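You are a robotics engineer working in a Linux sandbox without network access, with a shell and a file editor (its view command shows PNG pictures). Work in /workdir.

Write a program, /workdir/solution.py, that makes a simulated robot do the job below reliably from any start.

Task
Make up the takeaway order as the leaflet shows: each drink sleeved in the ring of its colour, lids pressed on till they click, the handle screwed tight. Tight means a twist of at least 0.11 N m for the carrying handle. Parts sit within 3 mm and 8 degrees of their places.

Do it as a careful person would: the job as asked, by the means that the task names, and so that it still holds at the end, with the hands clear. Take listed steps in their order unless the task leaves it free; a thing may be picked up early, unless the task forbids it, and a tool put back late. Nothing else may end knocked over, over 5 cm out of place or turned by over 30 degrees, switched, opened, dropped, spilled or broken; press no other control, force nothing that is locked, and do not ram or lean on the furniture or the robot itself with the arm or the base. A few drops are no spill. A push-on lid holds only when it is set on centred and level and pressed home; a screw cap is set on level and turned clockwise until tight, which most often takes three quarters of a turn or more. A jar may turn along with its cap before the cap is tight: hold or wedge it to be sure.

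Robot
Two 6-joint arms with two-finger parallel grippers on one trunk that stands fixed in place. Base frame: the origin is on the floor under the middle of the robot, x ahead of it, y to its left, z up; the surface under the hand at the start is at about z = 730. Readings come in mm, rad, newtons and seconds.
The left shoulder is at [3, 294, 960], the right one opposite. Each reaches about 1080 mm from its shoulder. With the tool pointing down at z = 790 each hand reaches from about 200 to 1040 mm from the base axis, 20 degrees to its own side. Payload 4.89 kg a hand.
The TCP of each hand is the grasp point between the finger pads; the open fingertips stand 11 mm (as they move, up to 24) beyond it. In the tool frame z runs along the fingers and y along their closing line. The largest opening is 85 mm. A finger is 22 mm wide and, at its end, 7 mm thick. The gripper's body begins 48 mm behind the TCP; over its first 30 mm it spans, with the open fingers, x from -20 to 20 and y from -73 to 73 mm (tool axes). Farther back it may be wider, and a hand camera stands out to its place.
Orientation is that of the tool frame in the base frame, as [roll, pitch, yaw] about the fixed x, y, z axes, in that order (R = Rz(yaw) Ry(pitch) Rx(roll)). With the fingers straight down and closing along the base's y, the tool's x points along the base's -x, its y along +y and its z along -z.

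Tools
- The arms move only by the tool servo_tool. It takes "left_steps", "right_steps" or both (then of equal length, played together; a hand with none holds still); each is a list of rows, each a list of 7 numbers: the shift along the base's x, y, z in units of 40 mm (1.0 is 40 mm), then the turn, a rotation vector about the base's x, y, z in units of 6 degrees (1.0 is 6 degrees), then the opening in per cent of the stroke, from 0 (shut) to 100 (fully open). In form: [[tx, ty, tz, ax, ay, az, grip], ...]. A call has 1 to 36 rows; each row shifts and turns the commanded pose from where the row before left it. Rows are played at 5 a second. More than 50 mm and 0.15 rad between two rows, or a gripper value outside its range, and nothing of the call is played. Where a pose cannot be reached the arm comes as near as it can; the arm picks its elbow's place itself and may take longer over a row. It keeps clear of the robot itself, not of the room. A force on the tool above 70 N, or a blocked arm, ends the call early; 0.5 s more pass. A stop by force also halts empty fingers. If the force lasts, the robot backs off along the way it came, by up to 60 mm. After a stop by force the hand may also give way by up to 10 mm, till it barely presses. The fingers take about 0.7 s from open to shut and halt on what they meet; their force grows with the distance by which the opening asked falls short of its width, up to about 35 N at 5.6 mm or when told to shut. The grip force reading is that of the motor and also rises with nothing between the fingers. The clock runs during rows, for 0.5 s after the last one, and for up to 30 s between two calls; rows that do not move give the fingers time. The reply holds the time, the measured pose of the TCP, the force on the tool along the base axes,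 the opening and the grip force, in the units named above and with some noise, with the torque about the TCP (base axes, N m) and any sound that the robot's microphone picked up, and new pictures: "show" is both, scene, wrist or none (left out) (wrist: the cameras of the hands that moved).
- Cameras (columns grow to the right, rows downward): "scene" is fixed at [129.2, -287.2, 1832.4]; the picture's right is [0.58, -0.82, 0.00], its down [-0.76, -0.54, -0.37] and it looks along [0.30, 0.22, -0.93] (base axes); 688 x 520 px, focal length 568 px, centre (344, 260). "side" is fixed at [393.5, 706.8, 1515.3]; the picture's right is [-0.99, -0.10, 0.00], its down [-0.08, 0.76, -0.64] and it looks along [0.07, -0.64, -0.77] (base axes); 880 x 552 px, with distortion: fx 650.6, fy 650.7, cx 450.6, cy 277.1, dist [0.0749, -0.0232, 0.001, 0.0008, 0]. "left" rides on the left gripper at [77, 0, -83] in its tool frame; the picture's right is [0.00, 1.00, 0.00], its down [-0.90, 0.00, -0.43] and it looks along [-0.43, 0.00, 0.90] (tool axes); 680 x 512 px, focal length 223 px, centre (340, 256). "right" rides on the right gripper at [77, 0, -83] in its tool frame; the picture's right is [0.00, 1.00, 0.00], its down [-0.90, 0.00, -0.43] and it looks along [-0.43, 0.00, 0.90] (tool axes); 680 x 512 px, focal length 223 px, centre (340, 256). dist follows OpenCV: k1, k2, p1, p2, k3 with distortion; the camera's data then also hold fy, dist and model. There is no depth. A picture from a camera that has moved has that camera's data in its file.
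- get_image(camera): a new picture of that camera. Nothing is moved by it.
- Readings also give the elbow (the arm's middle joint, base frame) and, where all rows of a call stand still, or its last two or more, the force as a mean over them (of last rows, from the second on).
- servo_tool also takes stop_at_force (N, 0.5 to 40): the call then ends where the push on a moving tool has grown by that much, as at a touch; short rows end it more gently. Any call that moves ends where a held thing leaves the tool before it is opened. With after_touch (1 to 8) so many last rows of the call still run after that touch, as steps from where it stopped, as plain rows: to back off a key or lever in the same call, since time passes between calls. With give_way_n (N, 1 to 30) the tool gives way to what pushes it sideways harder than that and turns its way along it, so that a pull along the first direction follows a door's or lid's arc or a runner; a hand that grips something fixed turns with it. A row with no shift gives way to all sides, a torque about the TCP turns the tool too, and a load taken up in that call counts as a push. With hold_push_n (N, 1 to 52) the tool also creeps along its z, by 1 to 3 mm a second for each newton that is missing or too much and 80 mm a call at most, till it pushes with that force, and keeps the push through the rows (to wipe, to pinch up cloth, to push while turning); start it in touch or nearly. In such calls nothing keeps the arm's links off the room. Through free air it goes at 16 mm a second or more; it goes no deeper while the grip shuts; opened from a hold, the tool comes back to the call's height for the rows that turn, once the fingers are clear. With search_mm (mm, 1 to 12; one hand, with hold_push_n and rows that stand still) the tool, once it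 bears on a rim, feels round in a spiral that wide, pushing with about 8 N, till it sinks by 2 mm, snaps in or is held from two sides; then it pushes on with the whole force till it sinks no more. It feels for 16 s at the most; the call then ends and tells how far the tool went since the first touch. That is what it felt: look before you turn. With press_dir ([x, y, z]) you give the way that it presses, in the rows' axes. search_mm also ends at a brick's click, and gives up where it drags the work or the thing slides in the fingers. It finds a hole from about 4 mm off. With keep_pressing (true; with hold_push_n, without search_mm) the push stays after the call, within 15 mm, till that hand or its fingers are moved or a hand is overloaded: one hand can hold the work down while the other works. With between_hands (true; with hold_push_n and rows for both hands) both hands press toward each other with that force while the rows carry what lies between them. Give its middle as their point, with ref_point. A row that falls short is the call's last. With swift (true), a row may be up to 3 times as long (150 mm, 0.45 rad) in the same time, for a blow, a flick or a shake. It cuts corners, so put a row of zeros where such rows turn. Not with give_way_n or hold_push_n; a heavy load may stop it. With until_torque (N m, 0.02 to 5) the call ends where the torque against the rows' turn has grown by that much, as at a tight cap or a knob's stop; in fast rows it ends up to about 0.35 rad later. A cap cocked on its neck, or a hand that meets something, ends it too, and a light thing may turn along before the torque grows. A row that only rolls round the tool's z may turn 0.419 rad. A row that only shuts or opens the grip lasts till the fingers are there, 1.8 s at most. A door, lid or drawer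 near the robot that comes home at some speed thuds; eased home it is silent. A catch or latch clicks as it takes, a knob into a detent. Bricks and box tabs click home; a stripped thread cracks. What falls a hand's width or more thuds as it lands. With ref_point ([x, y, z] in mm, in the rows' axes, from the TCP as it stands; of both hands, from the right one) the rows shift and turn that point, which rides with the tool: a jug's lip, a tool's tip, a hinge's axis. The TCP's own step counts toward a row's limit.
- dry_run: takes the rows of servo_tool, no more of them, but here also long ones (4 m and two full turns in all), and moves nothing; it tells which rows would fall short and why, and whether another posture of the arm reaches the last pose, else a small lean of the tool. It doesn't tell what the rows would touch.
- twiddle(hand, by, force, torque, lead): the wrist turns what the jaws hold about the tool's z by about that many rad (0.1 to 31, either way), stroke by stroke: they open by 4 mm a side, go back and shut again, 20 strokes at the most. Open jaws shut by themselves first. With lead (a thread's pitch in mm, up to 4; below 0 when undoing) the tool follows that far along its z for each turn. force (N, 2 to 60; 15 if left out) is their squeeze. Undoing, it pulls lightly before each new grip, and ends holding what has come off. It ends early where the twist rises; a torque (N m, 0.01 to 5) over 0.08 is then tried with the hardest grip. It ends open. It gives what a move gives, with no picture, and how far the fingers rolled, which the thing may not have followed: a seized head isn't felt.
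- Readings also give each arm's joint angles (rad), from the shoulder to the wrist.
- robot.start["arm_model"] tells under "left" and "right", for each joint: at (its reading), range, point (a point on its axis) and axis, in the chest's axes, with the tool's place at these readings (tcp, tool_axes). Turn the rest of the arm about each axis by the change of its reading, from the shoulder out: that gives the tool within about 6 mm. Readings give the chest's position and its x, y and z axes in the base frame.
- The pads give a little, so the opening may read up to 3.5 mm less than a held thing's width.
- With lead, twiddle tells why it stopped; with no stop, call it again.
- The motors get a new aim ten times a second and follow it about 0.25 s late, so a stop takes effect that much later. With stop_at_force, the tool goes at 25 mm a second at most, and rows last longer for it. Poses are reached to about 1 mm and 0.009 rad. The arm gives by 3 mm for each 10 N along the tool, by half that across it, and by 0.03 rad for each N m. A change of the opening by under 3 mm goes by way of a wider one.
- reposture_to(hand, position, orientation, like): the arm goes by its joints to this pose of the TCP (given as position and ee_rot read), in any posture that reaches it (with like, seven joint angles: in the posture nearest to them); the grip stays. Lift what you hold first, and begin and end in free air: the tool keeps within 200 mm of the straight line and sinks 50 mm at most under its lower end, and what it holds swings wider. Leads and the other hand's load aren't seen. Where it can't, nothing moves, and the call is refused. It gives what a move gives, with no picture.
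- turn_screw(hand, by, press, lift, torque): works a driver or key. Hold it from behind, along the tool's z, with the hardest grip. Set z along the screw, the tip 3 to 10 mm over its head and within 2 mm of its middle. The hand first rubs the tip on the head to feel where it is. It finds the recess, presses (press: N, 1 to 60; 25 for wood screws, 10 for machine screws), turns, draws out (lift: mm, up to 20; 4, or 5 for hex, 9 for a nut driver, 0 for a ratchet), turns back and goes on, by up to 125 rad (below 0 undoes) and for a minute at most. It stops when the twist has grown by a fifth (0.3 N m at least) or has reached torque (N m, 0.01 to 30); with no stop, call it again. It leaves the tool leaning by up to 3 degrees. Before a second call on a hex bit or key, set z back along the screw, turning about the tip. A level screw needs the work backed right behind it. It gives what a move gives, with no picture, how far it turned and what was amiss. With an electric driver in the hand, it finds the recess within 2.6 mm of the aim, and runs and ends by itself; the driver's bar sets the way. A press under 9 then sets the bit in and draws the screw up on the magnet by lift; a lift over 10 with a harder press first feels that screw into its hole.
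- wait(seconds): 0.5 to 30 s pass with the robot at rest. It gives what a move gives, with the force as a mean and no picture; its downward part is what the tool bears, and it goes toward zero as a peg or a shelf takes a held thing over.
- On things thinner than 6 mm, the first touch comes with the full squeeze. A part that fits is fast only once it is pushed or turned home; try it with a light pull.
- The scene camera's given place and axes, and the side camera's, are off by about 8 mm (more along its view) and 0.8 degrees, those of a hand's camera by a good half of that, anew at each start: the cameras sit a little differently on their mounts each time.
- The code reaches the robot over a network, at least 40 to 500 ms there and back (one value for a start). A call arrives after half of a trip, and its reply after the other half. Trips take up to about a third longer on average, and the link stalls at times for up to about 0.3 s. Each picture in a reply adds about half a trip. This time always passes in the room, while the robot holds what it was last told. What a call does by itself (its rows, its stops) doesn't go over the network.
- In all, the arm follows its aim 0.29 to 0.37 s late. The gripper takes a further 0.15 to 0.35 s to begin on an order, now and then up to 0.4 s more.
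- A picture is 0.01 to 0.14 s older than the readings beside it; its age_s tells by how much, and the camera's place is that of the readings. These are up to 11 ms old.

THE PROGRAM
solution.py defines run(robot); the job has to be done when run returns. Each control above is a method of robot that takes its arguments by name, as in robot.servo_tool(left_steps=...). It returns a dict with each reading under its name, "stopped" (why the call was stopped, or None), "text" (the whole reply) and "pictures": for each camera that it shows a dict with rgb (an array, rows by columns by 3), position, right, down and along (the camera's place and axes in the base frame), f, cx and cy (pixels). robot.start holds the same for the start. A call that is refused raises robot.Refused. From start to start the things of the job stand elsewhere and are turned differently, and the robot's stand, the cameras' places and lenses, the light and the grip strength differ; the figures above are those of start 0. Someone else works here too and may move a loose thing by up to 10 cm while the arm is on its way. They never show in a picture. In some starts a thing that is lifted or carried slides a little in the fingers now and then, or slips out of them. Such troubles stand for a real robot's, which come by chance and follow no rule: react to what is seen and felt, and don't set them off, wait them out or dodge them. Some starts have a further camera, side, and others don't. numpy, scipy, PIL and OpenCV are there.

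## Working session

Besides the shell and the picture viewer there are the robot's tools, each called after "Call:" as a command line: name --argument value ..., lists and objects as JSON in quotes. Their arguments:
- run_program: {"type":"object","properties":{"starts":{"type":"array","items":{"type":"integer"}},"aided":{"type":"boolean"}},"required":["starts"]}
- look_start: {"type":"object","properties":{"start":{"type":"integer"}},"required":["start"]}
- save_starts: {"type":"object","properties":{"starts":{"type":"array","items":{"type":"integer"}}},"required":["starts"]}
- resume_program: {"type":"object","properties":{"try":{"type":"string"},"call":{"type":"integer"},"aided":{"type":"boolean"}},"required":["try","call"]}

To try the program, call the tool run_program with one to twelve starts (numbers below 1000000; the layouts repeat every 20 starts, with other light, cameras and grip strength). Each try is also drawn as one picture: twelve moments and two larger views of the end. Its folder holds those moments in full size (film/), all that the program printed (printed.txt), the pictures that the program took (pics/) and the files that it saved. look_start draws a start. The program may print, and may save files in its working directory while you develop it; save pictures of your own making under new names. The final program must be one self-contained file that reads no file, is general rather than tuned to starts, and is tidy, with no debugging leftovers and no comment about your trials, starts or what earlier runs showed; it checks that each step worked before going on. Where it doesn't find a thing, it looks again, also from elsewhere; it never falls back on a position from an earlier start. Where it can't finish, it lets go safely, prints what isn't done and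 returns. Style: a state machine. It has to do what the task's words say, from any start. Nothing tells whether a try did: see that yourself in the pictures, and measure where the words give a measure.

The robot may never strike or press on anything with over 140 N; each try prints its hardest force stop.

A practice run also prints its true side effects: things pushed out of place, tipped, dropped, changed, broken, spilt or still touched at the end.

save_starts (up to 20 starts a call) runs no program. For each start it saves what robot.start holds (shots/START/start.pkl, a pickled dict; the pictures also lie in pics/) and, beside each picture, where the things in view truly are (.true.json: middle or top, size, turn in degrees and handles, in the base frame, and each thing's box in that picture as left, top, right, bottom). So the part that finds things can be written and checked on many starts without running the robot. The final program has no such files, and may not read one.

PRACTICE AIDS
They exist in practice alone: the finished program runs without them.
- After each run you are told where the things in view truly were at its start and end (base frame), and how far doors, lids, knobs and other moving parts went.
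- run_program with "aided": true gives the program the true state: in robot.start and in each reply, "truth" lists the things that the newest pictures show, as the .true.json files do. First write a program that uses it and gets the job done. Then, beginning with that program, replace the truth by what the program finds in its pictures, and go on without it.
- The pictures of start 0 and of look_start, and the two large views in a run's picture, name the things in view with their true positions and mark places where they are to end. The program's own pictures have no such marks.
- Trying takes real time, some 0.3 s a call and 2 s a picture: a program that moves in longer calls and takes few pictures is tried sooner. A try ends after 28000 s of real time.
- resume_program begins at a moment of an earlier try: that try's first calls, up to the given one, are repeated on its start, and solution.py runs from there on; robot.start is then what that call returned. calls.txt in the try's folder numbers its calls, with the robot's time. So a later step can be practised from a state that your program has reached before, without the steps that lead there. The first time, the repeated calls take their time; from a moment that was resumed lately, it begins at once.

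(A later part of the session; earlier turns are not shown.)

```bash
cd /workdir && ls -la . src w runs | head -100 && cat src/10_model.py
```

```text
.:
total 68
drwxr-xr-x  8 agent agent  4096 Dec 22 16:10 .
drwxr-xr-x 22 root  root   4096 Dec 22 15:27 ..
drwxr-xr-x  2 agent agent  4096 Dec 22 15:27 pics
drwxr-xr-x 17 agent agent  4096 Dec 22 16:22 runs
drwxr-xr-x 22 agent agent  4096 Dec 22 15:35 shots
-rw-r--r--  1 agent agent 33071 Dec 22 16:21 solution.py
drwxr-xr-x  2 agent agent  4096 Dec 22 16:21 src
drwxr-xr-x  3 agent agent  4096 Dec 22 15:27 start0
drwxr-xr-x  2 agent agent  4096 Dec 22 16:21 w

runs:
total 68
drwxr-xr-x 17 agent agent 4096 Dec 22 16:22 .
drwxr-xr-x  8 agent agent 4096 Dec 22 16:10 ..
drwxr-xr-x  4 agent agent 4096 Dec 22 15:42 002_start0
drwxr-xr-x  4 agent agent 4096 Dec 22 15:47 003_start0
drwxr-xr-x  4 agent agent 4096 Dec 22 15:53 004_start0
drwxr-xr-x  4 agent agent 4096 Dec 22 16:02 005_start0
drwxr-xr-x  4 agent agent 4096 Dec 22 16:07 006_start20
drwxr-xr-x  4 agent agent 4096 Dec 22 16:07 006_start21
drwxr-xr-x  4 agent agent 4096 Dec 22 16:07 006_start22
drwxr-xr-x  4 agent agent 4096 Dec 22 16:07 006_start23
drwxr-xr-x  4 agent agent 4096 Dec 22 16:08 006_start24
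drwxr-xr-x  4 agent agent 4096 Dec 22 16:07 006_start25
drwxr-xr-x  4 agent agent 4096 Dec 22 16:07 006_start26
drwxr-xr-x  4 agent agent 4096 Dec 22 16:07 006_start27
drwxr-xr-x  4 agent agent 4096 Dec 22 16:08 006_start28
drwxr-xr-x  4 agent agent 4096 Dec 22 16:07 006_start29
drwxr-xr-x  4 agent agent 4096 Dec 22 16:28 007_start0

src:
total 44
drwxr-xr-x 2 agent agent  4096 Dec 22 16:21 .
drwxr-xr-x 8 agent agent  4096 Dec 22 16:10 ..
-rw-r--r-- 1 agent agent  9102 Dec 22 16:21 10_model.py
-rw-r--r-- 1 agent agent 14665 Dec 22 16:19 20_vision.py
-rw-r--r-- 1 agent agent  5152 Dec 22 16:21 30_arm.py

w:
total 13576
drwxr-xr-x 2 agent agent    4096 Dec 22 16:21 .
drwxr-xr-x 8 agent agent    4096 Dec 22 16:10 ..
-rw-r--r-- 1 agent agent 1674198 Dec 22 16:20 a.png
-rw-r--r-- 1 agent agent 2084080 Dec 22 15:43 b.png
-rw-r--r-- 1 agent agent    2374 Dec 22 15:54 ba.py
-rw-r--r-- 1 agent agent    2565 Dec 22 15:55 base0.py
-rw-r--r-- 1 agent agent     232 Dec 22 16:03 brief.py
-rw-r--r-- 1 agent agent     293 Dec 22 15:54 cal0.pkl
-rw-r--r-- 1 agent agent    4983 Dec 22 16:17 cals.pkl
-rw-r--r-- 1 agent agent    1025 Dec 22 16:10 dev.py
-rw-r--r-- 1 agent agent    1239 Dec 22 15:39 e1.py
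-rw-r--r-- 1 agent agent    1200 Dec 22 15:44 e2.py
-rw-r--r-- 1 agent agent     714 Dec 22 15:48 e3.py
-rw-r--r-- 1 agent agent    1497 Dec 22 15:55 e4.py
-rw-r--r-- 1 agent agent     909 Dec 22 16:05 e5.py
-rw-r--r-- 1 agent agent    1173 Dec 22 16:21 e6.py
-rw-r--r-- 1 agent agent     198 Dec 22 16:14 ed.py
-rw-r--r-- 1 agent agent     974 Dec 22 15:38 geo.py
-rw-r--r-- 1 agent agent     293 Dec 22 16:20 m0.pkl
-rw-r--r-- 1 agent agent     535 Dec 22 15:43 mont.py
-rw-r--r-- 1 agent agent    1529 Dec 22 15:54 prof.py
-rw-r--r-- 1 agent agent 2052051 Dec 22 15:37 scene_0.png
-rw-r--r-- 1 agent agent 2044207 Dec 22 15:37 scene_12.png
-rw-r--r-- 1 agent agent 2042133 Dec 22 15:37 scene_16.png
-rw-r--r-- 1 agent agent 1912783 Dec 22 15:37 scene_4.png
-rw-r--r-- 1 agent agent 1972033 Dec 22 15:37 scene_8.png
-rw-r--r-- 1 agent agent     474 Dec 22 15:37 sheet.py
-rw-r--r-- 1 agent agent     746 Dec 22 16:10 t1.py
-rw-r--r-- 1 agent agent     341 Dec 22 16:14 t2.py
-rw-r--r-- 1 agent agent    1295 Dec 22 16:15 t3.py
-rw-r--r-- 1 agent agent     958 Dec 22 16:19 t4.py
-rw-r--r-- 1 agent agent    2715 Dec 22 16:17 t5.py
-rw-r--r-- 1 agent agent    2979 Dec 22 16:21 xlib.py
"""Make up the takeaway order in the leaflet's order: biscuits, cream pots, handle, sleeves, cups, lids.

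Lengths are in mm, angles in degrees and forces in N.  Things are found by fitting their outlines to the edges in the
hand cameras' pictures; the cameras are first calibrated on the carrier.  The class Job is the state machine.
"""
import itertools
import math

import cv2
import numpy as np
from scipy.optimize import least_squares, linear_sum_assignment
from scipy.spatial.transform import Rotation

# ---------------------------------------------------------------------------------------------------------------------
# Shapes
# ---------------------------------------------------------------------------------------------------------------------

TABLE = 730.0
AREA = (230.0, 1130.0, -750.0, 750.0)
UP = np.array([0.0, 0.0, 1.0])

# Round things are stacks of cone frustums (lower radius, lower z, upper radius, upper z) ...
FRUSTUMS = {
    "pot": [(13.0, 0.0, 15.8, 23.0), (18.0, 23.7, 18.0, 24.1)],
    "handle": [(16.5, 0.5, 16.5, 15.0), (6.5, 15.0, 6.5, 110.0), (16.6, 110.0, 16.6, 127.5)],
    "sleeve": [(25.1, 0.0, 29.0, 34.0)],
    "cup": [(21.2, 0.5, 26.1, 41.3), (26.1, 41.3, 29.5, 65.7)],
    "lid": [(31.6, 0.0, 31.5, 6.3), (26.6, 6.8, 25.3, 16.0)],
}
# ... whose tops show further circles (radius, z, +1 if brighter inside and -1 if darker).
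MARKS = {"pot": [(14.4, 24.0, -1), (12.9, 24.0, 1)], "sleeve": [(26.5, 34.0, -1)], "cup": [(27.8, 65.5, -1)]}
BISCUIT = (10.0, 26.0, 52.0)
RACK_FLOOR = 5.0
LEAFLET = (420.0, 148.0, 258.0)  # width, lean, height

PLATE = (299.7, 199.7, 6.0)
RINGS = {"green": (52.0, -48.0), "blue": (-52.0, -48.0), "orange": (52.0, 48.0), "red": (-52.0, 48.0)}
HUES = {"green": 130.0, "blue": 215.0, "orange": 28.0, "red": 0.0}
RING_OUTER, RING_INNER, RING_LEDGE, RING_TOP = 32.1, 28.3, 15.0, 25.0
WELLS = [(120.0, -32.0), (120.0, 32.0), (-120.0, -32.0), (-120.0, 32.0)]
WELL_TOP = 15.0
SLOTS = [(0.0, 70.0), (0.0, -70.0)]
SLOT_TOP = 24.0
STUD_SEAT, STUD_TOP = 12.0, 24.0

CAMERA_PLACE = np.array([77.0, 0.0, -84.0])
CAMERA_AXES = np.array([[0.0, 1.0, 0.0], [-0.9033, 0.0, -0.429], [-0.429, 0.0, 0.9033]]).T


def turn(axis, degrees):
    return Rotation.from_euler(axis, degrees, degrees=True).as_matrix()


def wrap(degrees, period=360.0):
    return (degrees + period / 2) % period - period / 2


def bearing(vector):
    return math.degrees(math.atan2(vector[1], vector[0]))


def flat_distance(a, b):
    return math.hypot(a[0] - b[0], a[1] - b[1])


def fingertip(opening):
    """How far the fingertips stand beyond the TCP; they swing on links as the gripper shuts."""
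    return math.sqrt(57.15 ** 2 - (opening / 2 - 6.0) ** 2) - 33.0


def gripper_boxes(opening):
    """The gripper as boxes (x0, x1, y0, y1, z0, z1) in the tool frame; the first eight are the fingers."""
    half, tip = opening / 2, fingertip(opening)
    finger = [(-11, 11, half, half + 7, tip - 38, tip), (-9, 9, half + 7, half + 14, tip - 40, tip - 6),
              (-19, 19, half - 2, half + 34, tip - 58, tip - 40), (-20, 20, 0.5 * half + 4, 73, -85, -48)]
    mirrored = [(x0, x1, -y1, -y0, z0, z1) for x0, x1, y0, y1, z0, z1 in finger]
    body = [(-20, 20, -40, 40, -85, -48), (-40, 40, -40, 40, -240, -82), (-56, 102, -18, 18, -120, -72)]
    return np.array(finger + mirrored + body, float)


def circle(radius, z, sign=0, centre=(0.0, 0.0)):
    """Outline rows (point, tangent, contrast sign) of a level circle."""
    angle = np.linspace(0, 2 * np.pi, int(24 + 1.5 * radius), endpoint=False)
    c, s, one = np.cos(angle), np.sin(angle), np.ones_like(angle)
    return np.c_[centre[0] + radius * c, centre[1] + radius * s, z * one, -s, c, 0 * one, sign * one]


def line(a, b, sign=0, spacing=3.0):
    """Outline rows of a straight edge."""
    a, along = np.array(a, float), np.subtract(b, a).astype(float)
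    length = np.linalg.norm(along)
    count = int(length / spacing)
    points = a + np.outer((np.arange(count) + 0.5) / max(count, 1), along)
    return np.c_[points, np.tile([*along / length, sign], (count, 1))]


def behind(points, eye, discs, least_rise=0.1):
    """Which points the level discs (x, y, z, radius) hide from the eye."""
    if len(discs) == 0:
        return np.zeros(len(points), bool)
    rise = discs[:, 2] - points[:, 2:3]
    share = rise / (eye[2] - points[:, 2:3])
    dx = points[:, 0:1] + share * (eye[0] - points[:, 0:1]) - discs[:, 0]
    dy = points[:, 1:2] + share * (eye[1] - points[:, 1:2]) - discs[:, 1]
    return ((rise > least_rise) & (share < 1) & (dx * dx + dy * dy < discs[:, 3] ** 2)).any(axis=1)


def slices(frustums):
    """Level discs that fill a stack of frustums."""
    return np.array([(0.0, 0.0, z0 + t * (z1 - z0), r0 + t * (r1 - r0)) for r0, z0, r1, z1 in frustums
                     for t in np.linspace(0, 1, 2 + int((z1 - z0) / 10))]).reshape(-1, 4)


def round_outline(kind, eye):
    rows = [circle(*mark) for mark in MARKS.get(kind, [])]
    stack = FRUSTUMS[kind]
    for index, (r0, z0, r1, z1) in enumerate(stack):
        horizon = r0 + (r1 - r0) * (eye[2] - z0) / (z1 - z0)
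        foot = circle(r0, z0)
        piece = [circle(r1, z1), foot[foot[:, :2] @ eye[:2] > horizon * r0]]
        if math.hypot(*eye[:2]) > abs(horizon):
            for side in (-1, 1):
                angle = math.atan2(eye[1], eye[0]) + side * math.acos(horizon / math.hypot(*eye[:2]))
                c, s = math.cos(angle), math.sin(angle)
                piece.append(line((r0 * c, r0 * s, z0), (r1 * c, r1 * s, z1)))
        piece = np.vstack(piece)
        rows.append(piece[~behind(piece[:, :3] - 0.2 * UP, eye, slices(stack[index + 1:]))])
    rows = np.vstack(rows)
    if kind == "handle":  # It has no crisp edges inside its silhouette.
        rows = rows[~behind(rows[:, :3], eye, slices(stack) - [0, 0, 0, 0.3], -np.inf)]
    return rows


def biscuit_outline(eye):
    half = np.array(BISCUIT) / 2
    middle, axes, rows = half[2] * UP, np.diag(half), []
    for k, si, sj in itertools.product(range(3), (-1, 1), (-1, 1)):
        i, j = (k + 1) % 3, (k + 2) % 3
        if (si * (eye - middle)[i] > half[i]) != (sj * (eye - middle)[j] > half[j]):
            corner = middle + si * axes[i] + sj * axes[j]
            rows.append(line(corner - axes[k], corner + axes[k], spacing=1.5))
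    rows = np.vstack(rows)
    return rows[rows[:, 2] > 20]


def carrier_outline(eye):
    rows = []
    for quarter in range(4):
        out, along = turn("z", 90 * quarter).T[:2]
        reach, span = PLATE[quarter % 2] / 2, PLATE[1 - quarter % 2] / 2 - 25
        middle = out * reach + UP * (0.0 if eye @ out > reach else PLATE[2])
        rows.append(line(middle - along * span, middle + along * span, -1, 4.0))
    for centre in RINGS.values():
        rows += [circle(RING_OUTER, RING_TOP, 1, centre), circle(RING_INNER, RING_TOP, -1, centre)]
    return np.vstack(rows)


def leaflet_outline():
    half, lean, height = LEAFLET[0] / 2, 0.6 * LEAFLET[1], 0.6 * LEAFLET[2]
    corners = [(lean, half, height), (0, half, 1), (0, -half, 1), (lean, -half, height)]
    return np.vstack([line(a, b, spacing=6.0) for a, b in zip(corners, corners[1:])])


class Thing:
    """A thing of a known kind; its frame has the origin in the middle of its foot."""

    def __init__(self, kind, place, axes=np.eye(3)):
        self.kind = kind
        self.place = np.array(place, float)
        self.axes = np.array(axes, float)
        self.colour = None
        self.support = 0.0

    @property
    def yaw(self):
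        return bearing(self.axes[:, 0])

    @property
    def tilt(self):
        return math.degrees(math.acos(min(1.0, self.axes[2, 2])))

    @property
    def height(self):
        return BISCUIT[2] if self.kind == "biscuit" else FRUSTUMS[self.kind][-1][3]

    @property
    def radius(self):
        return 14.0 if self.kind == "biscuit" else max(max(f[0], f[2]) for f in FRUSTUMS[self.kind])

    def to_base(self, points):
        return np.asarray(points, float) @ self.axes.T + self.place

    def to_own(self, points):
        return (np.asarray(points, float) - self.place) @ self.axes

    def at(self, place, axes=None):
        """The same thing in another pose."""
        other = Thing(self.kind, place, self.axes if axes is None else axes)
        other.colour = self.colour
        return other

    def outline(self, eye):
        """Points, tangents and contrast signs of the edges that show from the eye, in the thing's own frame."""
        eye = self.to_own(eye)
        if self.kind == "biscuit":
            rows = biscuit_outline(eye)
        elif self.kind == "carrier":
            rows = carrier_outline(eye)
        elif self.kind == "leaflet":
            rows = leaflet_outline()
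        else:
            rows = round_outline(self.kind, eye)
        return rows[:, :3], rows[:, 3:6], rows[:, 6]

    def discs(self):
        """Level discs in the base frame that stand for the thing where it hides others."""
        discs = slices(FRUSTUMS.get(self.kind, [(12.0, 0.0, 12.0, BISCUIT[2])]))
        return np.c_[self.to_base(discs[:, :3]), discs[:, 3] + 1.0]
```

```bash
cd /workdir && cat src/20_vision.py
```

```text
# ---------------------------------------------------------------------------------------------------------------------
# Seeing
# ---------------------------------------------------------------------------------------------------------------------

FAINT_EDGE = 0.02
# The level circles (radius, z) by which round things are looked for.
TELLTALES = {"pot": [(17.5, 24.0)], "handle": [(17.0, 8.0), (17.0, 124.0)], "sleeve": [(27.5, 34.0)],
             "cup": [(28.8, 65.6)], "lid": [(31.5, 6.5)]}
FLAT = np.eye(6)[[0, 1]]
FLAT_AND_YAW = np.eye(6)[[0, 1, 5]]


def sample(image, pixels):
    pixels = np.ascontiguousarray(pixels, np.float32)
    if pixels.ndim == 2:
        return sample(image, pixels[None])[0]
    return cv2.remap(image, pixels, None, cv2.INTER_LINEAR)


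def gradients(image):
    return cv2.Sobel(image, cv2.CV_32F, 1, 0, scale=0.125), cv2.Sobel(image, cv2.CV_32F, 0, 1, scale=0.125)


class View:
    """A hand camera's picture.  The mount is the camera's error (shift and turn), shared by all its views."""

    def __init__(self, picture, mount, opening):
        self.rgb = np.ascontiguousarray(picture["rgb"], np.uint8)
        self.mount = mount
        self.focal = float(picture["f"])
        self.centre = np.array([picture["cx"], picture["cy"]], float) - 0.5
        self.given_place = np.array(picture["position"], float)
        self.given_axes = np.array([picture["right"], picture["down"], picture["along"]], float).T
        self.tones = cv2.GaussianBlur(self.rgb.astype(np.float32) + 0.6 * float(self.rgb.mean()), (0, 0), 0.6)
        self.clear = np.zeros(self.rgb.shape[:2], np.uint8)
        self.clear[3:-3, 3:-3] = 1
        for box in gripper_boxes(opening)[:9]:
            corners = np.array(list(itertools.product(*(box.reshape(3, 2) + [-1.0, 1.0]))))
            eye, axes = self.mounted(CAMERA_PLACE, CAMERA_AXES, mount)
            cv2.fillConvexPoly(self.clear, cv2.convexHull(self.pixels((corners - eye) @ axes).astype(np.int32)), 0)

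    @staticmethod
    def mounted(place, axes, mount):
        return place + axes @ mount[:3], axes @ cv2.Rodrigues(np.radians(mount[3:]))[0]

    @property
    def eye(self):
        return self.given_place + self.given_axes @ self.mount[:3]

    def pixels(self, local):
        return np.clip(local[..., :2] / np.maximum(local[..., 2:], 1e-3) * self.focal + self.centre, -9999, 9999)

    def project(self, points, mount=None):
        eye, axes = self.mounted(self.given_place, self.given_axes, self.mount if mount is None else mount)
        return self.pixels((points - eye) @ axes)

    def sees(self, points):
        return sample(self.clear, self.project(points)) > 0

    def colours(self, points):
        """Hue (degrees), saturation and value where the points show."""
        rgb = sample(self.rgb, self.project(points))
        hsv = cv2.cvtColor(rgb.reshape(-1, 1, 3).astype(np.float32) / 255, cv2.COLOR_RGB2HSV)
        return np.moveaxis(hsv.reshape(rgb.shape), -1, 0)


class Probe:
    """The edge strength that one view shows across each visible point of a thing's outline."""

    STEP = 0.5

    def __init__(self, view, thing, span, screens):
        own, tangents, signs = thing.outline(view.eye)
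        points = thing.to_base(own)
        keep = view.sees(points) & ~behind(points, view.eye, screens)
        self.view, self.own, self.share = view, own[keep], keep.mean()
        if self.share < 0.15:
            return
        points, signs = points[keep], signs[keep, None]
        self.pixels = view.project(points)
        along = view.project(points + 0.1 * tangents[keep] @ thing.axes.T) - self.pixels
        along /= np.linalg.norm(along, axis=1, keepdims=True) + 1e-9
        self.normals = along[:, ::-1] * [1, -1]
        depth = np.median((points - view.eye) @ view.given_axes[:, 2])
        count = int((3.0 + 1.5 * span * view.focal / depth) / self.STEP)
        self.offsets = np.arange(-count, count + 1) * self.STEP
        spots = self.pixels[:, None] + self.offsets[:, None] * self.normals[:, None]
        across, lengthwise = (sample(view.tones, spots + 0.6 * d[:, None]) - sample(view.tones, spots - 0.6 * d[:, None])
                              for d in (self.normals, along))
        energy = (across ** 2).sum(axis=2) - 2.0 * (lengthwise ** 2).sum(axis=2)
        self.strength = np.sqrt(np.maximum(energy, 0.0)) * (signs * across.sum(axis=2) >= 0)
        self.strength *= sample(view.clear, spots) / sample(view.tones, spots).mean(axis=(1, 2))[:, None]

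    def travel(self, thing, mount=None):
        """How far, in pixels along the normals, the outline moves if the thing takes another pose."""
        return ((self.view.project(thing.to_base(self.own), mount) - self.pixels) * self.normals).sum(axis=1)

    def votes(self, travels):
        """The edge evidence for each column of travels."""
        nearby = cv2.dilate(self.strength, np.ones((1, 7), np.uint8))
        evidence = cv2.GaussianBlur(self.strength ** 2 / (nearby + 3 * FAINT_EDGE) ** 2, (5, 1), 0)
        index = np.clip(np.rint((travels - self.offsets[0]) / self.STEP).astype(int), 0, len(self.offsets) - 1)
        return np.take_along_axis(evidence, index, axis=1).sum(axis=0)

    def edges(self):
        """For each point, the offset of the nearest clear edge and a weight, which is 0 where there is none."""
        before, here, after = self.strength[:, :-2], self.strength[:, 1:-1], self.strength[:, 2:]
        peak = (here >= before) & (here > after) & (here > FAINT_EDGE)
        offsets = self.offsets[1:-1] + self.STEP * 0.5 * (after - before) / np.maximum(2 * here - before - after, 1e-9)
        offsets = np.where(peak, offsets, 9.0)
        weights = peak * here / (here + 3 * FAINT_EDGE)
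        best = np.argmax(weights * np.exp(-offsets ** 2 / 4.0), axis=1)[:, None]
        return np.take_along_axis(offsets, best, 1)[:, 0], np.take_along_axis(weights, best, 1)[:, 0]


def probes_of(thing, views, span=0.0, screens=()):
    probes = [Probe(view, thing, span, screens) for view in views]
    return [probe for probe in probes if probe.share >= 0.15]


def nudged(thing, twist):
    """The thing shifted by twist[:3] and turned by twist[3:], both in the base's axes."""
    return thing.at(thing.place + twist[:3], cv2.Rodrigues(np.radians(twist[3:]))[0] @ thing.axes)


def fit(thing, views, span=0.0, freedom=None, others=()):
    """The pose within about span of the given one that best explains the views' edges.

    The rows of freedom are the twists by which the pose may change; the first two are searched.  The result's support
    is the share of its visible outline that lies on edges.
    """
    if freedom is None:
        freedom = FLAT if thing.kind in FRUSTUMS else FLAT_AND_YAW
    screens = np.vstack([np.zeros((0, 4))] + [other.discs() for other in others])

    def slopes(probe):
        return np.array([probe.travel(nudged(thing, 0.1 * twist)) / 0.1 for twist in freedom]).T

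    if span:
        steps = np.linspace(-span, span, 2 * min(15, int(span / 0.4)) + 1)
        shifts = np.array(list(itertools.product(steps, steps)))
        votes = np.zeros(len(shifts))
        for probe in probes_of(thing, views, span, screens):
            votes += probe.votes(slopes(probe)[:, :2] @ shifts.T)
        if votes.any():
            thing = nudged(thing, shifts[np.argmax(votes)] @ freedom[:2])
        if span > 6:
            return fit(thing, views, span / 4, freedom, others)
    for tolerance in (1.5, 1.0, 0.7, 0.5, None):
        probes = probes_of(thing, views, screens=screens)
        if not probes:
            return thing.at(thing.place)
        offsets, weights = np.hstack([probe.edges() for probe in probes])
        if tolerance is None:
            thing.support = float(np.mean((np.abs(offsets) < 1.0) * np.minimum(1.0, 2 * weights)))
            return thing
        jacobian = np.vstack([slopes(probe) for probe in probes])
        weighted = jacobian.T * weights / (1 + (offsets / tolerance) ** 2)
        step = np.linalg.solve(weighted @ jacobian + 0.05 * np.eye(len(freedom)), weighted @ offsets)
        thing = nudged(thing, step @ freedom)


def calibrate(carrier, views):
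    """Set the mount that the views share so that they agree on the carrier, and return the carrier."""
    mount = views[0].mount
    sighted = [fit(fit(carrier, [view], 14.0), [view], 3.0, np.eye(6)) for view in views]
    for tolerance in (1.0, 1.0, 1.0, 0.7, 0.7, 0.5, 0.4, 0.3, 0.3):
        probes = [probe for view, seen in zip(views, sighted) for probe in probes_of(seen, [view])]
        edges = [probe.edges() for probe in probes]

        def misfit(values):
            moved = nudged(carrier, values[6:] @ FLAT_AND_YAW)
            gaps = [(probe.travel(moved, values[:6]) - offsets) * weights
                    for probe, (offsets, weights) in zip(probes, edges)]
            return np.concatenate(gaps + [values[:3] / 20, values[3:6] / 2])

        loss = "soft_l1" if tolerance == 1.0 else "cauchy"
        values = least_squares(misfit, np.r_[mount, 0, 0, 0], loss=loss, f_scale=tolerance).x
        mount[:] = values[:6]
        carrier = nudged(carrier, values[6:] @ FLAT_AND_YAW)
        sighted = [carrier] * len(views)
    return fit(carrier, views)


def level_grid(area, z, pitch):
    x, y = np.meshgrid(np.arange(area[0], area[1], pitch), np.arange(area[2], area[3], pitch))
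    return np.dstack([x, y, np.full_like(x, z)])


def overlay(views, grid, measure):
    """The mean of measure(view) over the views that see each point of the grid; near views count for more."""
    total, weight = 0.0, 0.02
    for view in views:
        share = view.sees(grid) * np.minimum(1.0, (400.0 / np.linalg.norm(grid - view.eye, axis=-1)) ** 4)
        total, weight = total + measure(view) * share, weight + share
    return (total / weight).astype(np.float32)


def summits(score, grid, count, least):
    """The grid points of the highest local maxima."""
    rows, columns = np.nonzero((score >= cv2.dilate(score, np.ones((15, 15), np.uint8))) & (score > least))
    best = np.argsort(-score[rows, columns])[:count]
    return grid[rows[best], columns[best]]


def ring_kernel(radius, width):
    """A ring that sums to 1, and the direction of each of its cells."""
    size = int(radius + 3 * width)
    y, x = np.mgrid[-size:size + 1, -size:size + 1]
    ring = np.exp(-0.5 * ((np.hypot(x, y) - radius) / width) ** 2)
    return ring / ring.sum(), np.arctan2(y, x)


def likeness(view, points, hue, spread):
    """How strongly the points show a hue."""
    hues, saturation, _ = view.colours(points)
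    return np.exp(-0.5 * (wrap(hues - hue) / spread) ** 2) * np.clip(3 * saturation - 0.6, 0, 1)


def ring_colours(view, points):
    return np.array([likeness(view, points, hue, 12.0 if hue < 60 else 30.0) for hue in HUES.values()])


def find_carrier(views, others=()):
    """The carrier, from the pattern of its coloured rings."""
    pitch = 4.0
    grid = level_grid(AREA, TABLE + RING_TOP, pitch)
    ring = ring_kernel(28 / pitch, 1.2)[0]
    maps = []
    for tint in overlay(views, grid, lambda view: ring_colours(view, grid)):
        maps.append(np.sqrt(np.maximum(cv2.filter2D(tint, -1, ring) - cv2.blur(tint, (5, 5)), 0)))
    best = (-1.0, None)
    for yaw in range(0, 360, 3):
        axes, score = turn("z", yaw), 0
        for tint, centre in zip(maps, RINGS.values()):
            shift = np.c_[np.eye(2), -axes[:2, :2] @ centre / pitch]
            score = score + cv2.warpAffine(tint, shift, tint.shape[::-1])
        if score.max() > best[0]:
            best = (score.max(), Thing("carrier", grid.reshape(-1, 3)[score.argmax()] - RING_TOP * UP, axes))
    tries = [fit(nudged(best[1], yaw * np.eye(6)[5]), views, 12.0, others=others) for yaw in (-3, 0, 3)]
    return max(tries, key=lambda carrier: carrier.support)


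def edge_field(views, grid):
    """The direction of the edges that the views agree on in a level plane, as cosine and sine of twice the angle."""
    def field(view):
        gx, gy = gradients(np.log1p(sample(view.tones, view.project(grid))))
        xx, yy, xy = (gx * gx).sum(axis=2), (gy * gy).sum(axis=2), (gx * gy).sum(axis=2)
        return np.array([xx - yy, 2 * xy]) / (cv2.dilate(xx + yy, np.ones((3, 3), np.uint8)) + FAINT_EDGE ** 2)

    return overlay(views, grid, field)


def find_leaflet(views):
    """The leaflet, from the edges of its foot and its sides."""
    pitch = 4.0
    levels = (0.0, 40.0, 80.0, 120.0)
    fields = [[cv2.GaussianBlur(part, (0, 0), 1.0) for part in edge_field(views, level_grid(AREA, TABLE + z, pitch))]
              for z in levels]
    grid = level_grid(AREA, TABLE, pitch)
    marks = [(0, (0.0, y), 0.0) for y in np.linspace(-0.45, 0.45, 8) * LEAFLET[0]]
    marks += [(k, (levels[k] * LEAFLET[1] / LEAFLET[2], side * LEAFLET[0] / 2), 90.0)
              for k in (1, 2, 3) for side in (-1, 1)]
    guesses = []
    for yaw in np.arange(-45, 45.1, 1.5):
        axes, score = turn("z", yaw), 0
        for k, spot, facing in marks:
            double = math.radians(2 * (yaw + facing))
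            agreement = np.maximum(fields[k][0] * math.cos(double) + fields[k][1] * math.sin(double), 0)
            shift = np.c_[np.eye(2), -axes[:2, :2] @ spot / pitch]
            score = score + cv2.warpAffine(np.sqrt(agreement), shift, agreement.shape[::-1])
        guesses.append((score.max(), Thing("leaflet", grid.reshape(-1, 3)[score.argmax()], axes)))
    guesses.sort(key=lambda guess: -guess[0])
    return max((fit(guess, views, 8.0) for _, guess in guesses[:3]), key=lambda leaflet: leaflet.support)


def guesses_for(kind, views, area, count):
    """Poses on the table at which a thing of this kind may stand."""
    pitch = 2.0
    if kind == "biscuit":
        score = 1.0
        for z in (32.0, 42.0, 52.0):
            grid = level_grid(area, TABLE + z, pitch)
            score = np.minimum(score, overlay(views, grid, lambda view: likeness(view, grid, 5.0, 12.0)))
        spots = summits(cv2.GaussianBlur(score, (0, 0), 2.5), grid, count, 0.1)
        return [[Thing(kind, (x, y, TABLE + RACK_FLOOR), turn("z", yaw)) for yaw in range(0, 180, 20)]
                for x, y, _ in spots]
    score = 1.0
    for radius, z in TELLTALES[kind]:
        grid = level_grid(area, TABLE + z, pitch)
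        cosine, sine = edge_field(views, grid)
        ring, angle = ring_kernel(radius / pitch, 0.7)
        match = cv2.filter2D(cosine, -1, ring * np.cos(2 * angle)) + cv2.filter2D(sine, -1, ring * np.sin(2 * angle))
        score = score * np.maximum(match, 0) ** (1 / len(TELLTALES[kind]))
    return [[Thing(kind, (x, y, TABLE))] for x, y, _ in summits(score, grid, count, 0.08)]
```

```bash
cd /workdir && cat src/30_arm.py && cat w/xlib.py w/e6.py w/dev.py w/mont.py w/ed.py w/geo.py
```

```text
# ---------------------------------------------------------------------------------------------------------------------
# Moving
# ---------------------------------------------------------------------------------------------------------------------

STROKE = 85.0
FINGERS_DOWN = np.diag([-1.0, 1.0, -1.0])


class Trouble(Exception):
    """A step did not go as planned."""


class Arm:
    """One arm, used with its fingers down.  At yaw 0 the camera is on the robot's side of the fingers."""

    def __init__(self, robot, name):
        self.robot, self.name = robot, name
        self.side = 1 if name == "left" else -1
        self.mount = np.zeros(6)
        self.read(robot.start)
        self.grip = min(STROKE, self.opening)
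        model = robot.start["arm_model"][name]
        joints = np.array(model["point"] + [model["tcp"]], float) + robot.start["chest position"]
        hinge = np.array(model["axis"][1], float)
        self.root = joints[0]
        self.offset = abs((joints[5] - joints[0]) @ hinge)
        self.length = sum(np.linalg.norm(np.cross(joints[k + 1] - joints[k], hinge)) for k in (2, 3))
        self.wrist, self.hand = (np.linalg.norm(joints[k + 1] - joints[k]) for k in (5, 6))

    def read(self, reply):
        self.reply = reply
        self.place = np.array(reply[f"{self.name}_position"], float)
        self.axes = Rotation.from_euler("xyz", reply[f"{self.name}_ee_rot"]).as_matrix()
        self.opening = float(reply[f"{self.name}_grip_width"])
        self.force = np.array(reply[f"{self.name}_contact_force"], float)
        self.moment = np.array(reply[f"{self.name}_moment"], float)
        return reply

    def heading(self, place):
        """The direction in which the arm points with its TCP there; also the middle of the wrist's range of yaw."""
        slant = math.asin(min(1.0, self.offset / flat_distance(place, self.root)))
        return bearing(np.subtract(place[:2], self.root[:2])) + self.side * math.degrees(slant)

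    def spare_reach(self, place):
        """How much farther the arm could stretch with its TCP there."""
        out = math.sqrt(max(0.0, flat_distance(place, self.root) ** 2 - self.offset ** 2)) - self.wrist
        return self.length - math.hypot(out, place[2] + self.hand - self.root[2])

    @property
    def yaw(self):
        heading = self.heading(self.place)
        return heading + wrap(bearing(-self.axes[:, 0]) - heading)

    def row(self, shift=(0, 0, 0), swing=(0, 0, 0)):
        return [*(float(v) / 40 for v in shift), *(float(v) / 6 for v in swing), float(100 * self.grip / STROKE)]

    def rows(self, poses, step=40.0):
        """Rows that lead from the measured pose through poses (place, yaw)."""
        place, yaw, rows = self.place, self.yaw, []
        lean = Rotation.from_matrix(turn("z", yaw) @ FINGERS_DOWN @ self.axes.T).as_rotvec(degrees=True)
        for goal, goal_yaw in poses:
            shift, swing = np.subtract(goal, place), (goal_yaw - yaw) * UP + lean
            count = max(1, math.ceil(np.linalg.norm(shift) / step), math.ceil(np.linalg.norm(swing) / 8.0))
            rows += [self.row(shift / count, swing / count)] * count
            place, yaw, lean = goal, goal_yaw, 0.0
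        return rows

    def play(self, rows, **options):
        """Play rows until they end or something stops them, and return the reason for a stop."""
        for first in range(0, len(rows), 36):
            reply = self.read(self.robot.servo_tool(**{f"{self.name}_steps": rows[first:first + 36]}, **options))
            if "out of reach" in reply["text"]:
                raise Trouble(f"the {self.name} arm fell short")
            if reply["stopped"]:
                return reply["stopped"]
        return None

    def follow(self, poses, step=40.0, **options):
        stopped = self.play(self.rows(poses, step), **options)
        if stopped:
            raise Trouble(stopped)

    def move(self, place, yaw=None, step=40.0, **options):
        self.follow([(place, self.yaw if yaw is None else yaw)], step, **options)

    def trim(self, place, yaw=None, tolerance=0.45, tries=8):
        """Correct the arm's own scatter in free air."""
        for _ in range(tries):
            if flat_distance(place, self.place) < tolerance and abs(place[2] - self.place[2]) < 2 * tolerance:
                return
            self.move(place, yaw)

    def sink(self, depth, force=3.0, step=1.0):
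        """Go straight down by depth at the most, and tell whether something was touched."""
        count = max(1, math.ceil(depth / step))
        return self.play([self.row(-depth / count * UP)] * count, stop_at_force=force) is not None

        self.grip = float(np.clip(opening, 0.0, STROKE))
        self.play([self.row()] * 2)

    def rest(self, seconds=0.5):
        self.read(self.robot.wait(seconds=seconds))

    def look(self):
        self.play([self.row()], show="wrist")
        pictures = self.reply["pictures"]
        if self.name not in pictures:
            pictures = self.robot.get_image(camera=self.name)["pictures"]
        return View(pictures[self.name], self.mount, self.opening)


import pickle
LOG=[]
def P(*a):
    with open('out.txt','a') as f: print(*a,file=f)
np.set_printoptions(suppress=True,linewidth=200,precision=2)
def save(): pickle.dump(LOG,open('log.pkl','wb'))
def say(A,tag=''):
    r=A.reply;n=A.name
    P(tag,n[0],'t',r['clock'],A.place,'yaw %.1f'%A.yaw,'w',A.opening,r[n+'_grasp_force'],'F',A.force,'M',A.moment,(r['stopped'] or '')[11:90],*[(k,v) for k,v in r.items() if not k.startswith(('left_','right_','chest','left joints','right joints')) and k not in('text','stopped','clock','pictures','truth') and not k.startswith('stopped')])
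def look(A,tag):
    A.rest();p=A.robot.get_image(camera=A.name)['pictures'][A.name]
    LOG.append((tag,A.name,p,A.opening,A.place.copy(),A.axes.copy()));return View(p,A.mount,A.opening)
def arms(robot):
    L=Arm(robot,'left');R=Arm(robot,'right')
    L.mount[:]=[-1.26,-2.23,6.35,0.07,0.31,-0.06];R.mount[:]=[-2.61,-1.8,3.99,-0.44,0.35,-0.13]
    return L,R
def over(A,x,y,z,yaw,H=960):
    A.follow([([*A.place[:2],max(H,A.place[2])],A.yaw),([x,y,H],yaw),([x,y,z],yaw)],30)
def pick(A,t,tip,w,yaw=0,sq=6,H=900,touch=False):
    z=t.place[2]+tip+fingertip(w);A.grip=min(85,w+20)
    over(A,*t.place[:2],z+55,yaw,H);v=look(A,t.kind+'_pre');u=fit(t,[v],6)
    if u.support<.6:
        x,y=t.place[:2];u=max((fit(g,[v],4) for G in guesses_for(t.kind,[v],(x-130,x+130,y-130,y+130),4) for g in G),key=lambda t:t.support)
        P('moved',u.place,u.support);return pick(A,u,tip,w,yaw,sq,H,touch)
    t=u;P('--- pick',t.kind,t.place,'%.2f %.2f'%(t.yaw,t.support))
    if t.kind=='biscuit': yaw=yaw+wrap(t.yaw+90-yaw,180)
    if touch:
        A.set_grip(w+4);A.move([*t.place[:2],z+12],yaw);A.trim([*t.place[:2],z+12],yaw);A.move([*t.place[:2],z+3]);A.sink(6,2);say(A,'touch')
    else:
        A.move([*t.place[:2],z],yaw,15);A.trim([*t.place[:2],z],yaw)
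    A.set_grip(w-sq);say(A,'grip')
    rel=(A.axes.T@(t.place-A.place),A.axes.T@t.axes)
    A.move(A.place+40*UP,step=10);inhand(A,t,rel,'lift')
    return t,rel
def inhand(A,t,rel,tag):
    v=look(A,t.kind+'_'+tag);g=t.at(A.place+A.axes@rel[0],A.axes@rel[1])
    fr=np.array([np.r_[A.axes[:,0],0,0,0],np.r_[A.axes[:,2],0,0,0],np.r_[A.axes[:,1],0,0,0],np.r_[0,0,0,A.axes[:,1]]])
    u=fit(g,[v],4,fr);P('  inhand',tag,A.axes.T@(u.place-g.place),'tilt %.1f sup %.2f'%(u.tilt,u.support));return v
def place(A,t,rel,c,uv,entry,seat,yaw,H=900,rel_w=8,release=True):
    q=c.to_base([*uv,0]);z=TABLE+rel[0][2]
    over(A,*q[:2],z+entry+15,yaw,H);v=inhand(A,t,rel,'over')
    c2=fit(c,[v],3);P('  carrier',c2.place,'%.2f %.2f'%(c2.yaw,c2.support))
    p=q+(entry+3)*UP-A.axes@(rel[0]*[1,0,1]);A.move(p,yaw);A.trim(p,yaw)
    A.sink(entry-seat+8);say(A,'sunk');P('  foot',c.to_own(A.place+A.axes@rel[0]))
    if release:
        A.set_grip(A.opening+rel_w);say(A,'open');A.move(A.place+45*UP,step=15)
        v=look(A,t.kind+'_after');u=fit(t.at(q+seat*UP,c.axes),[v],3,np.eye(6)[:5]);P('  after',c.to_own(u.place),'tilt %.1f sup %.2f'%(u.tilt,u.support))
def run(robot):
    L,R=arms(robot);c=Thing('carrier',[606.37,-56.82,730],turn('z',-93.07))
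    try:
        t,rel=pick(L,Thing('biscuit',[425,-62,735],turn('z',-96)),30,10,-6)
        place(L,t,rel,c,SLOTS[0],SLOT_TOP,6,-3.07)
        t,rel=pick(L,Thing('pot',[402,31,730]),14,36)
        place(L,t,rel,c,WELLS[2],WELL_TOP,6,-40)
        t,rel=pick(L,Thing('sleeve',[486,197.5,730]),18,58)
        place(L,t,rel,c,RINGS['blue'],RING_TOP,15,-60)
        t,rel=pick(L,Thing('cup',[398,266.5,730]),48,58,sq=7)
        place(L,t,rel,c,RINGS['blue'],49,6,-60)
        t,rel=pick(L,Thing('lid',[464,357.5,730]),7,53,touch=True)
        place(L,t,rel,c,RINGS['blue'],72,66,-60,release=False)
        for k in range(12):
            L.play([L.row(-UP)]+[L.row()]*3);say(L,'press')
            if L.force[2]>35: break
        L.set_grip(64);L.move(L.place+50*UP);v=look(L,'lid_after');u=fit(t.at(c.to_base([-52,-48,67])),[v],3,np.eye(6)[:5]);P('  after',c.to_own(u.place),u.tilt,u.support)
        over(L,450,450,1000,0,1000)
        t,rel=pick(R,Thing('handle',[476,-346.4,730]),110,33,H=960)
        place(R,t,rel,c,(0,0),STUD_TOP,12,150,H=990,release=False)
    finally: save()
import glob,pickle,time,sys
for _f in sorted(glob.glob('/workdir/src/[0-9]*.py')): exec(compile(open(_f).read(),_f,'exec'))
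import mont, geo
np.set_printoptions(suppress=True,linewidth=200,precision=2)
def draw(view,things,k=1,col=(0,255,0)):
    im=mont.up(view.rgb,k)
    for t in things:
        P=t.to_base(t.outline(view.eye)[0]);s=view.sees(P)
        for (u,v),ok in zip(view.project(P),s):
            cv2.circle(im,(int((u+.5)*k),int((v+.5)*k)),0 if k<3 else 1,col if ok else (255,0,255),-1)
    return im
def crop(view,t,k=3,r=70,things=None):
    u,v=view.project(t.to_base([0,0,t.height*.6])).astype(int);im=np.pad(draw(view,things or [t],k),((r*k,r*k),(r*k,r*k),(0,0)))
    u=np.clip(u,0,679);v=np.clip(v,0,511)
    return im[v*k:(v+2*r)*k,u*k:(u+2*r)*k]
def survey(run):
    L=mont.load(run);M={'left':np.zeros(6),'right':np.zeros(6)}
    S=[View(r['pictures'][n],M[n],85) for t,n,r in L if t=='survey']
    K={h:[View(r['pictures'][n],M[n],85) for t,n,r in L if t=='cal' and n==h] for h in M}
    return M,S,K
import pickle,numpy as np,cv2
def load(run): return pickle.load(open(f'/workdir/runs/{run}/log.pkl','rb'))
def grid(ims,cols,out):
    h=max(i.shape[0] for i in ims);w=max(i.shape[1] for i in ims)
    ims=[np.pad(i,((0,h-i.shape[0]),(0,w-i.shape[1]),(0,0))) for i in ims]
    while len(ims)%cols: ims.append(np.zeros_like(ims[0]))
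    cv2.imwrite(out,np.vstack([np.hstack(ims[i:i+cols]) for i in range(0,len(ims),cols)])[:,:,::-1])
def up(im,k): return cv2.resize(np.ascontiguousarray(im),None,fx=k,fy=k,interpolation=cv2.INTER_CUBIC)
def rep(f,*pairs):
    p='/workdir/src/'+f;s=open(p).read()
    for a,b in zip(pairs[::2],pairs[1::2]):
        assert s.count(a)==1,(s.count(a),a)
        s=s.replace(a,b)
    open(p,'w').write(s)
import numpy as np, cv2, pickle, json, glob
def ray(p,u,v):
    x=(u-p['cx'])/p['f']; y=(v-p['cy'])/p.get('fy',p['f'])
    if p.get('dist') is not None:
        K=np.array([[p['f'],0,p['cx']],[0,p.get('fy',p['f']),p['cy']],[0,0,1]])
        x,y=cv2.undistortPoints(np.array([[[u,v]]],float),K,np.array(p['dist'],float))[0,0]
    d=x*np.array(p['right'])+y*np.array(p['down'])+np.array(p['along'])
    return d/np.linalg.norm(d)
def onz(p,u,v,z):
    d=ray(p,u,v);o=np.array(p['position']);return o+d*(z-o[2])/d[2]
def tri(obs):
    A=np.zeros((3,3));b=np.zeros(3)
    for p,u,v in obs:
        d=ray(p,u,v);M=np.eye(3)-np.outer(d,d);A+=M;b+=M@np.array(p['position'])
    return np.linalg.solve(A,b)
def start(i): return pickle.load(open(f'/workdir/shots/{i}/start.pkl','rb'))
def truth(i):
    T={}
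    for f in glob.glob(f'/workdir/shots/{i}/pics/*.true.json'):
        for t in json.load(open(f))['things']: T[(t['name'],tuple(t['centre']))]=t
    return list(T.values())
```

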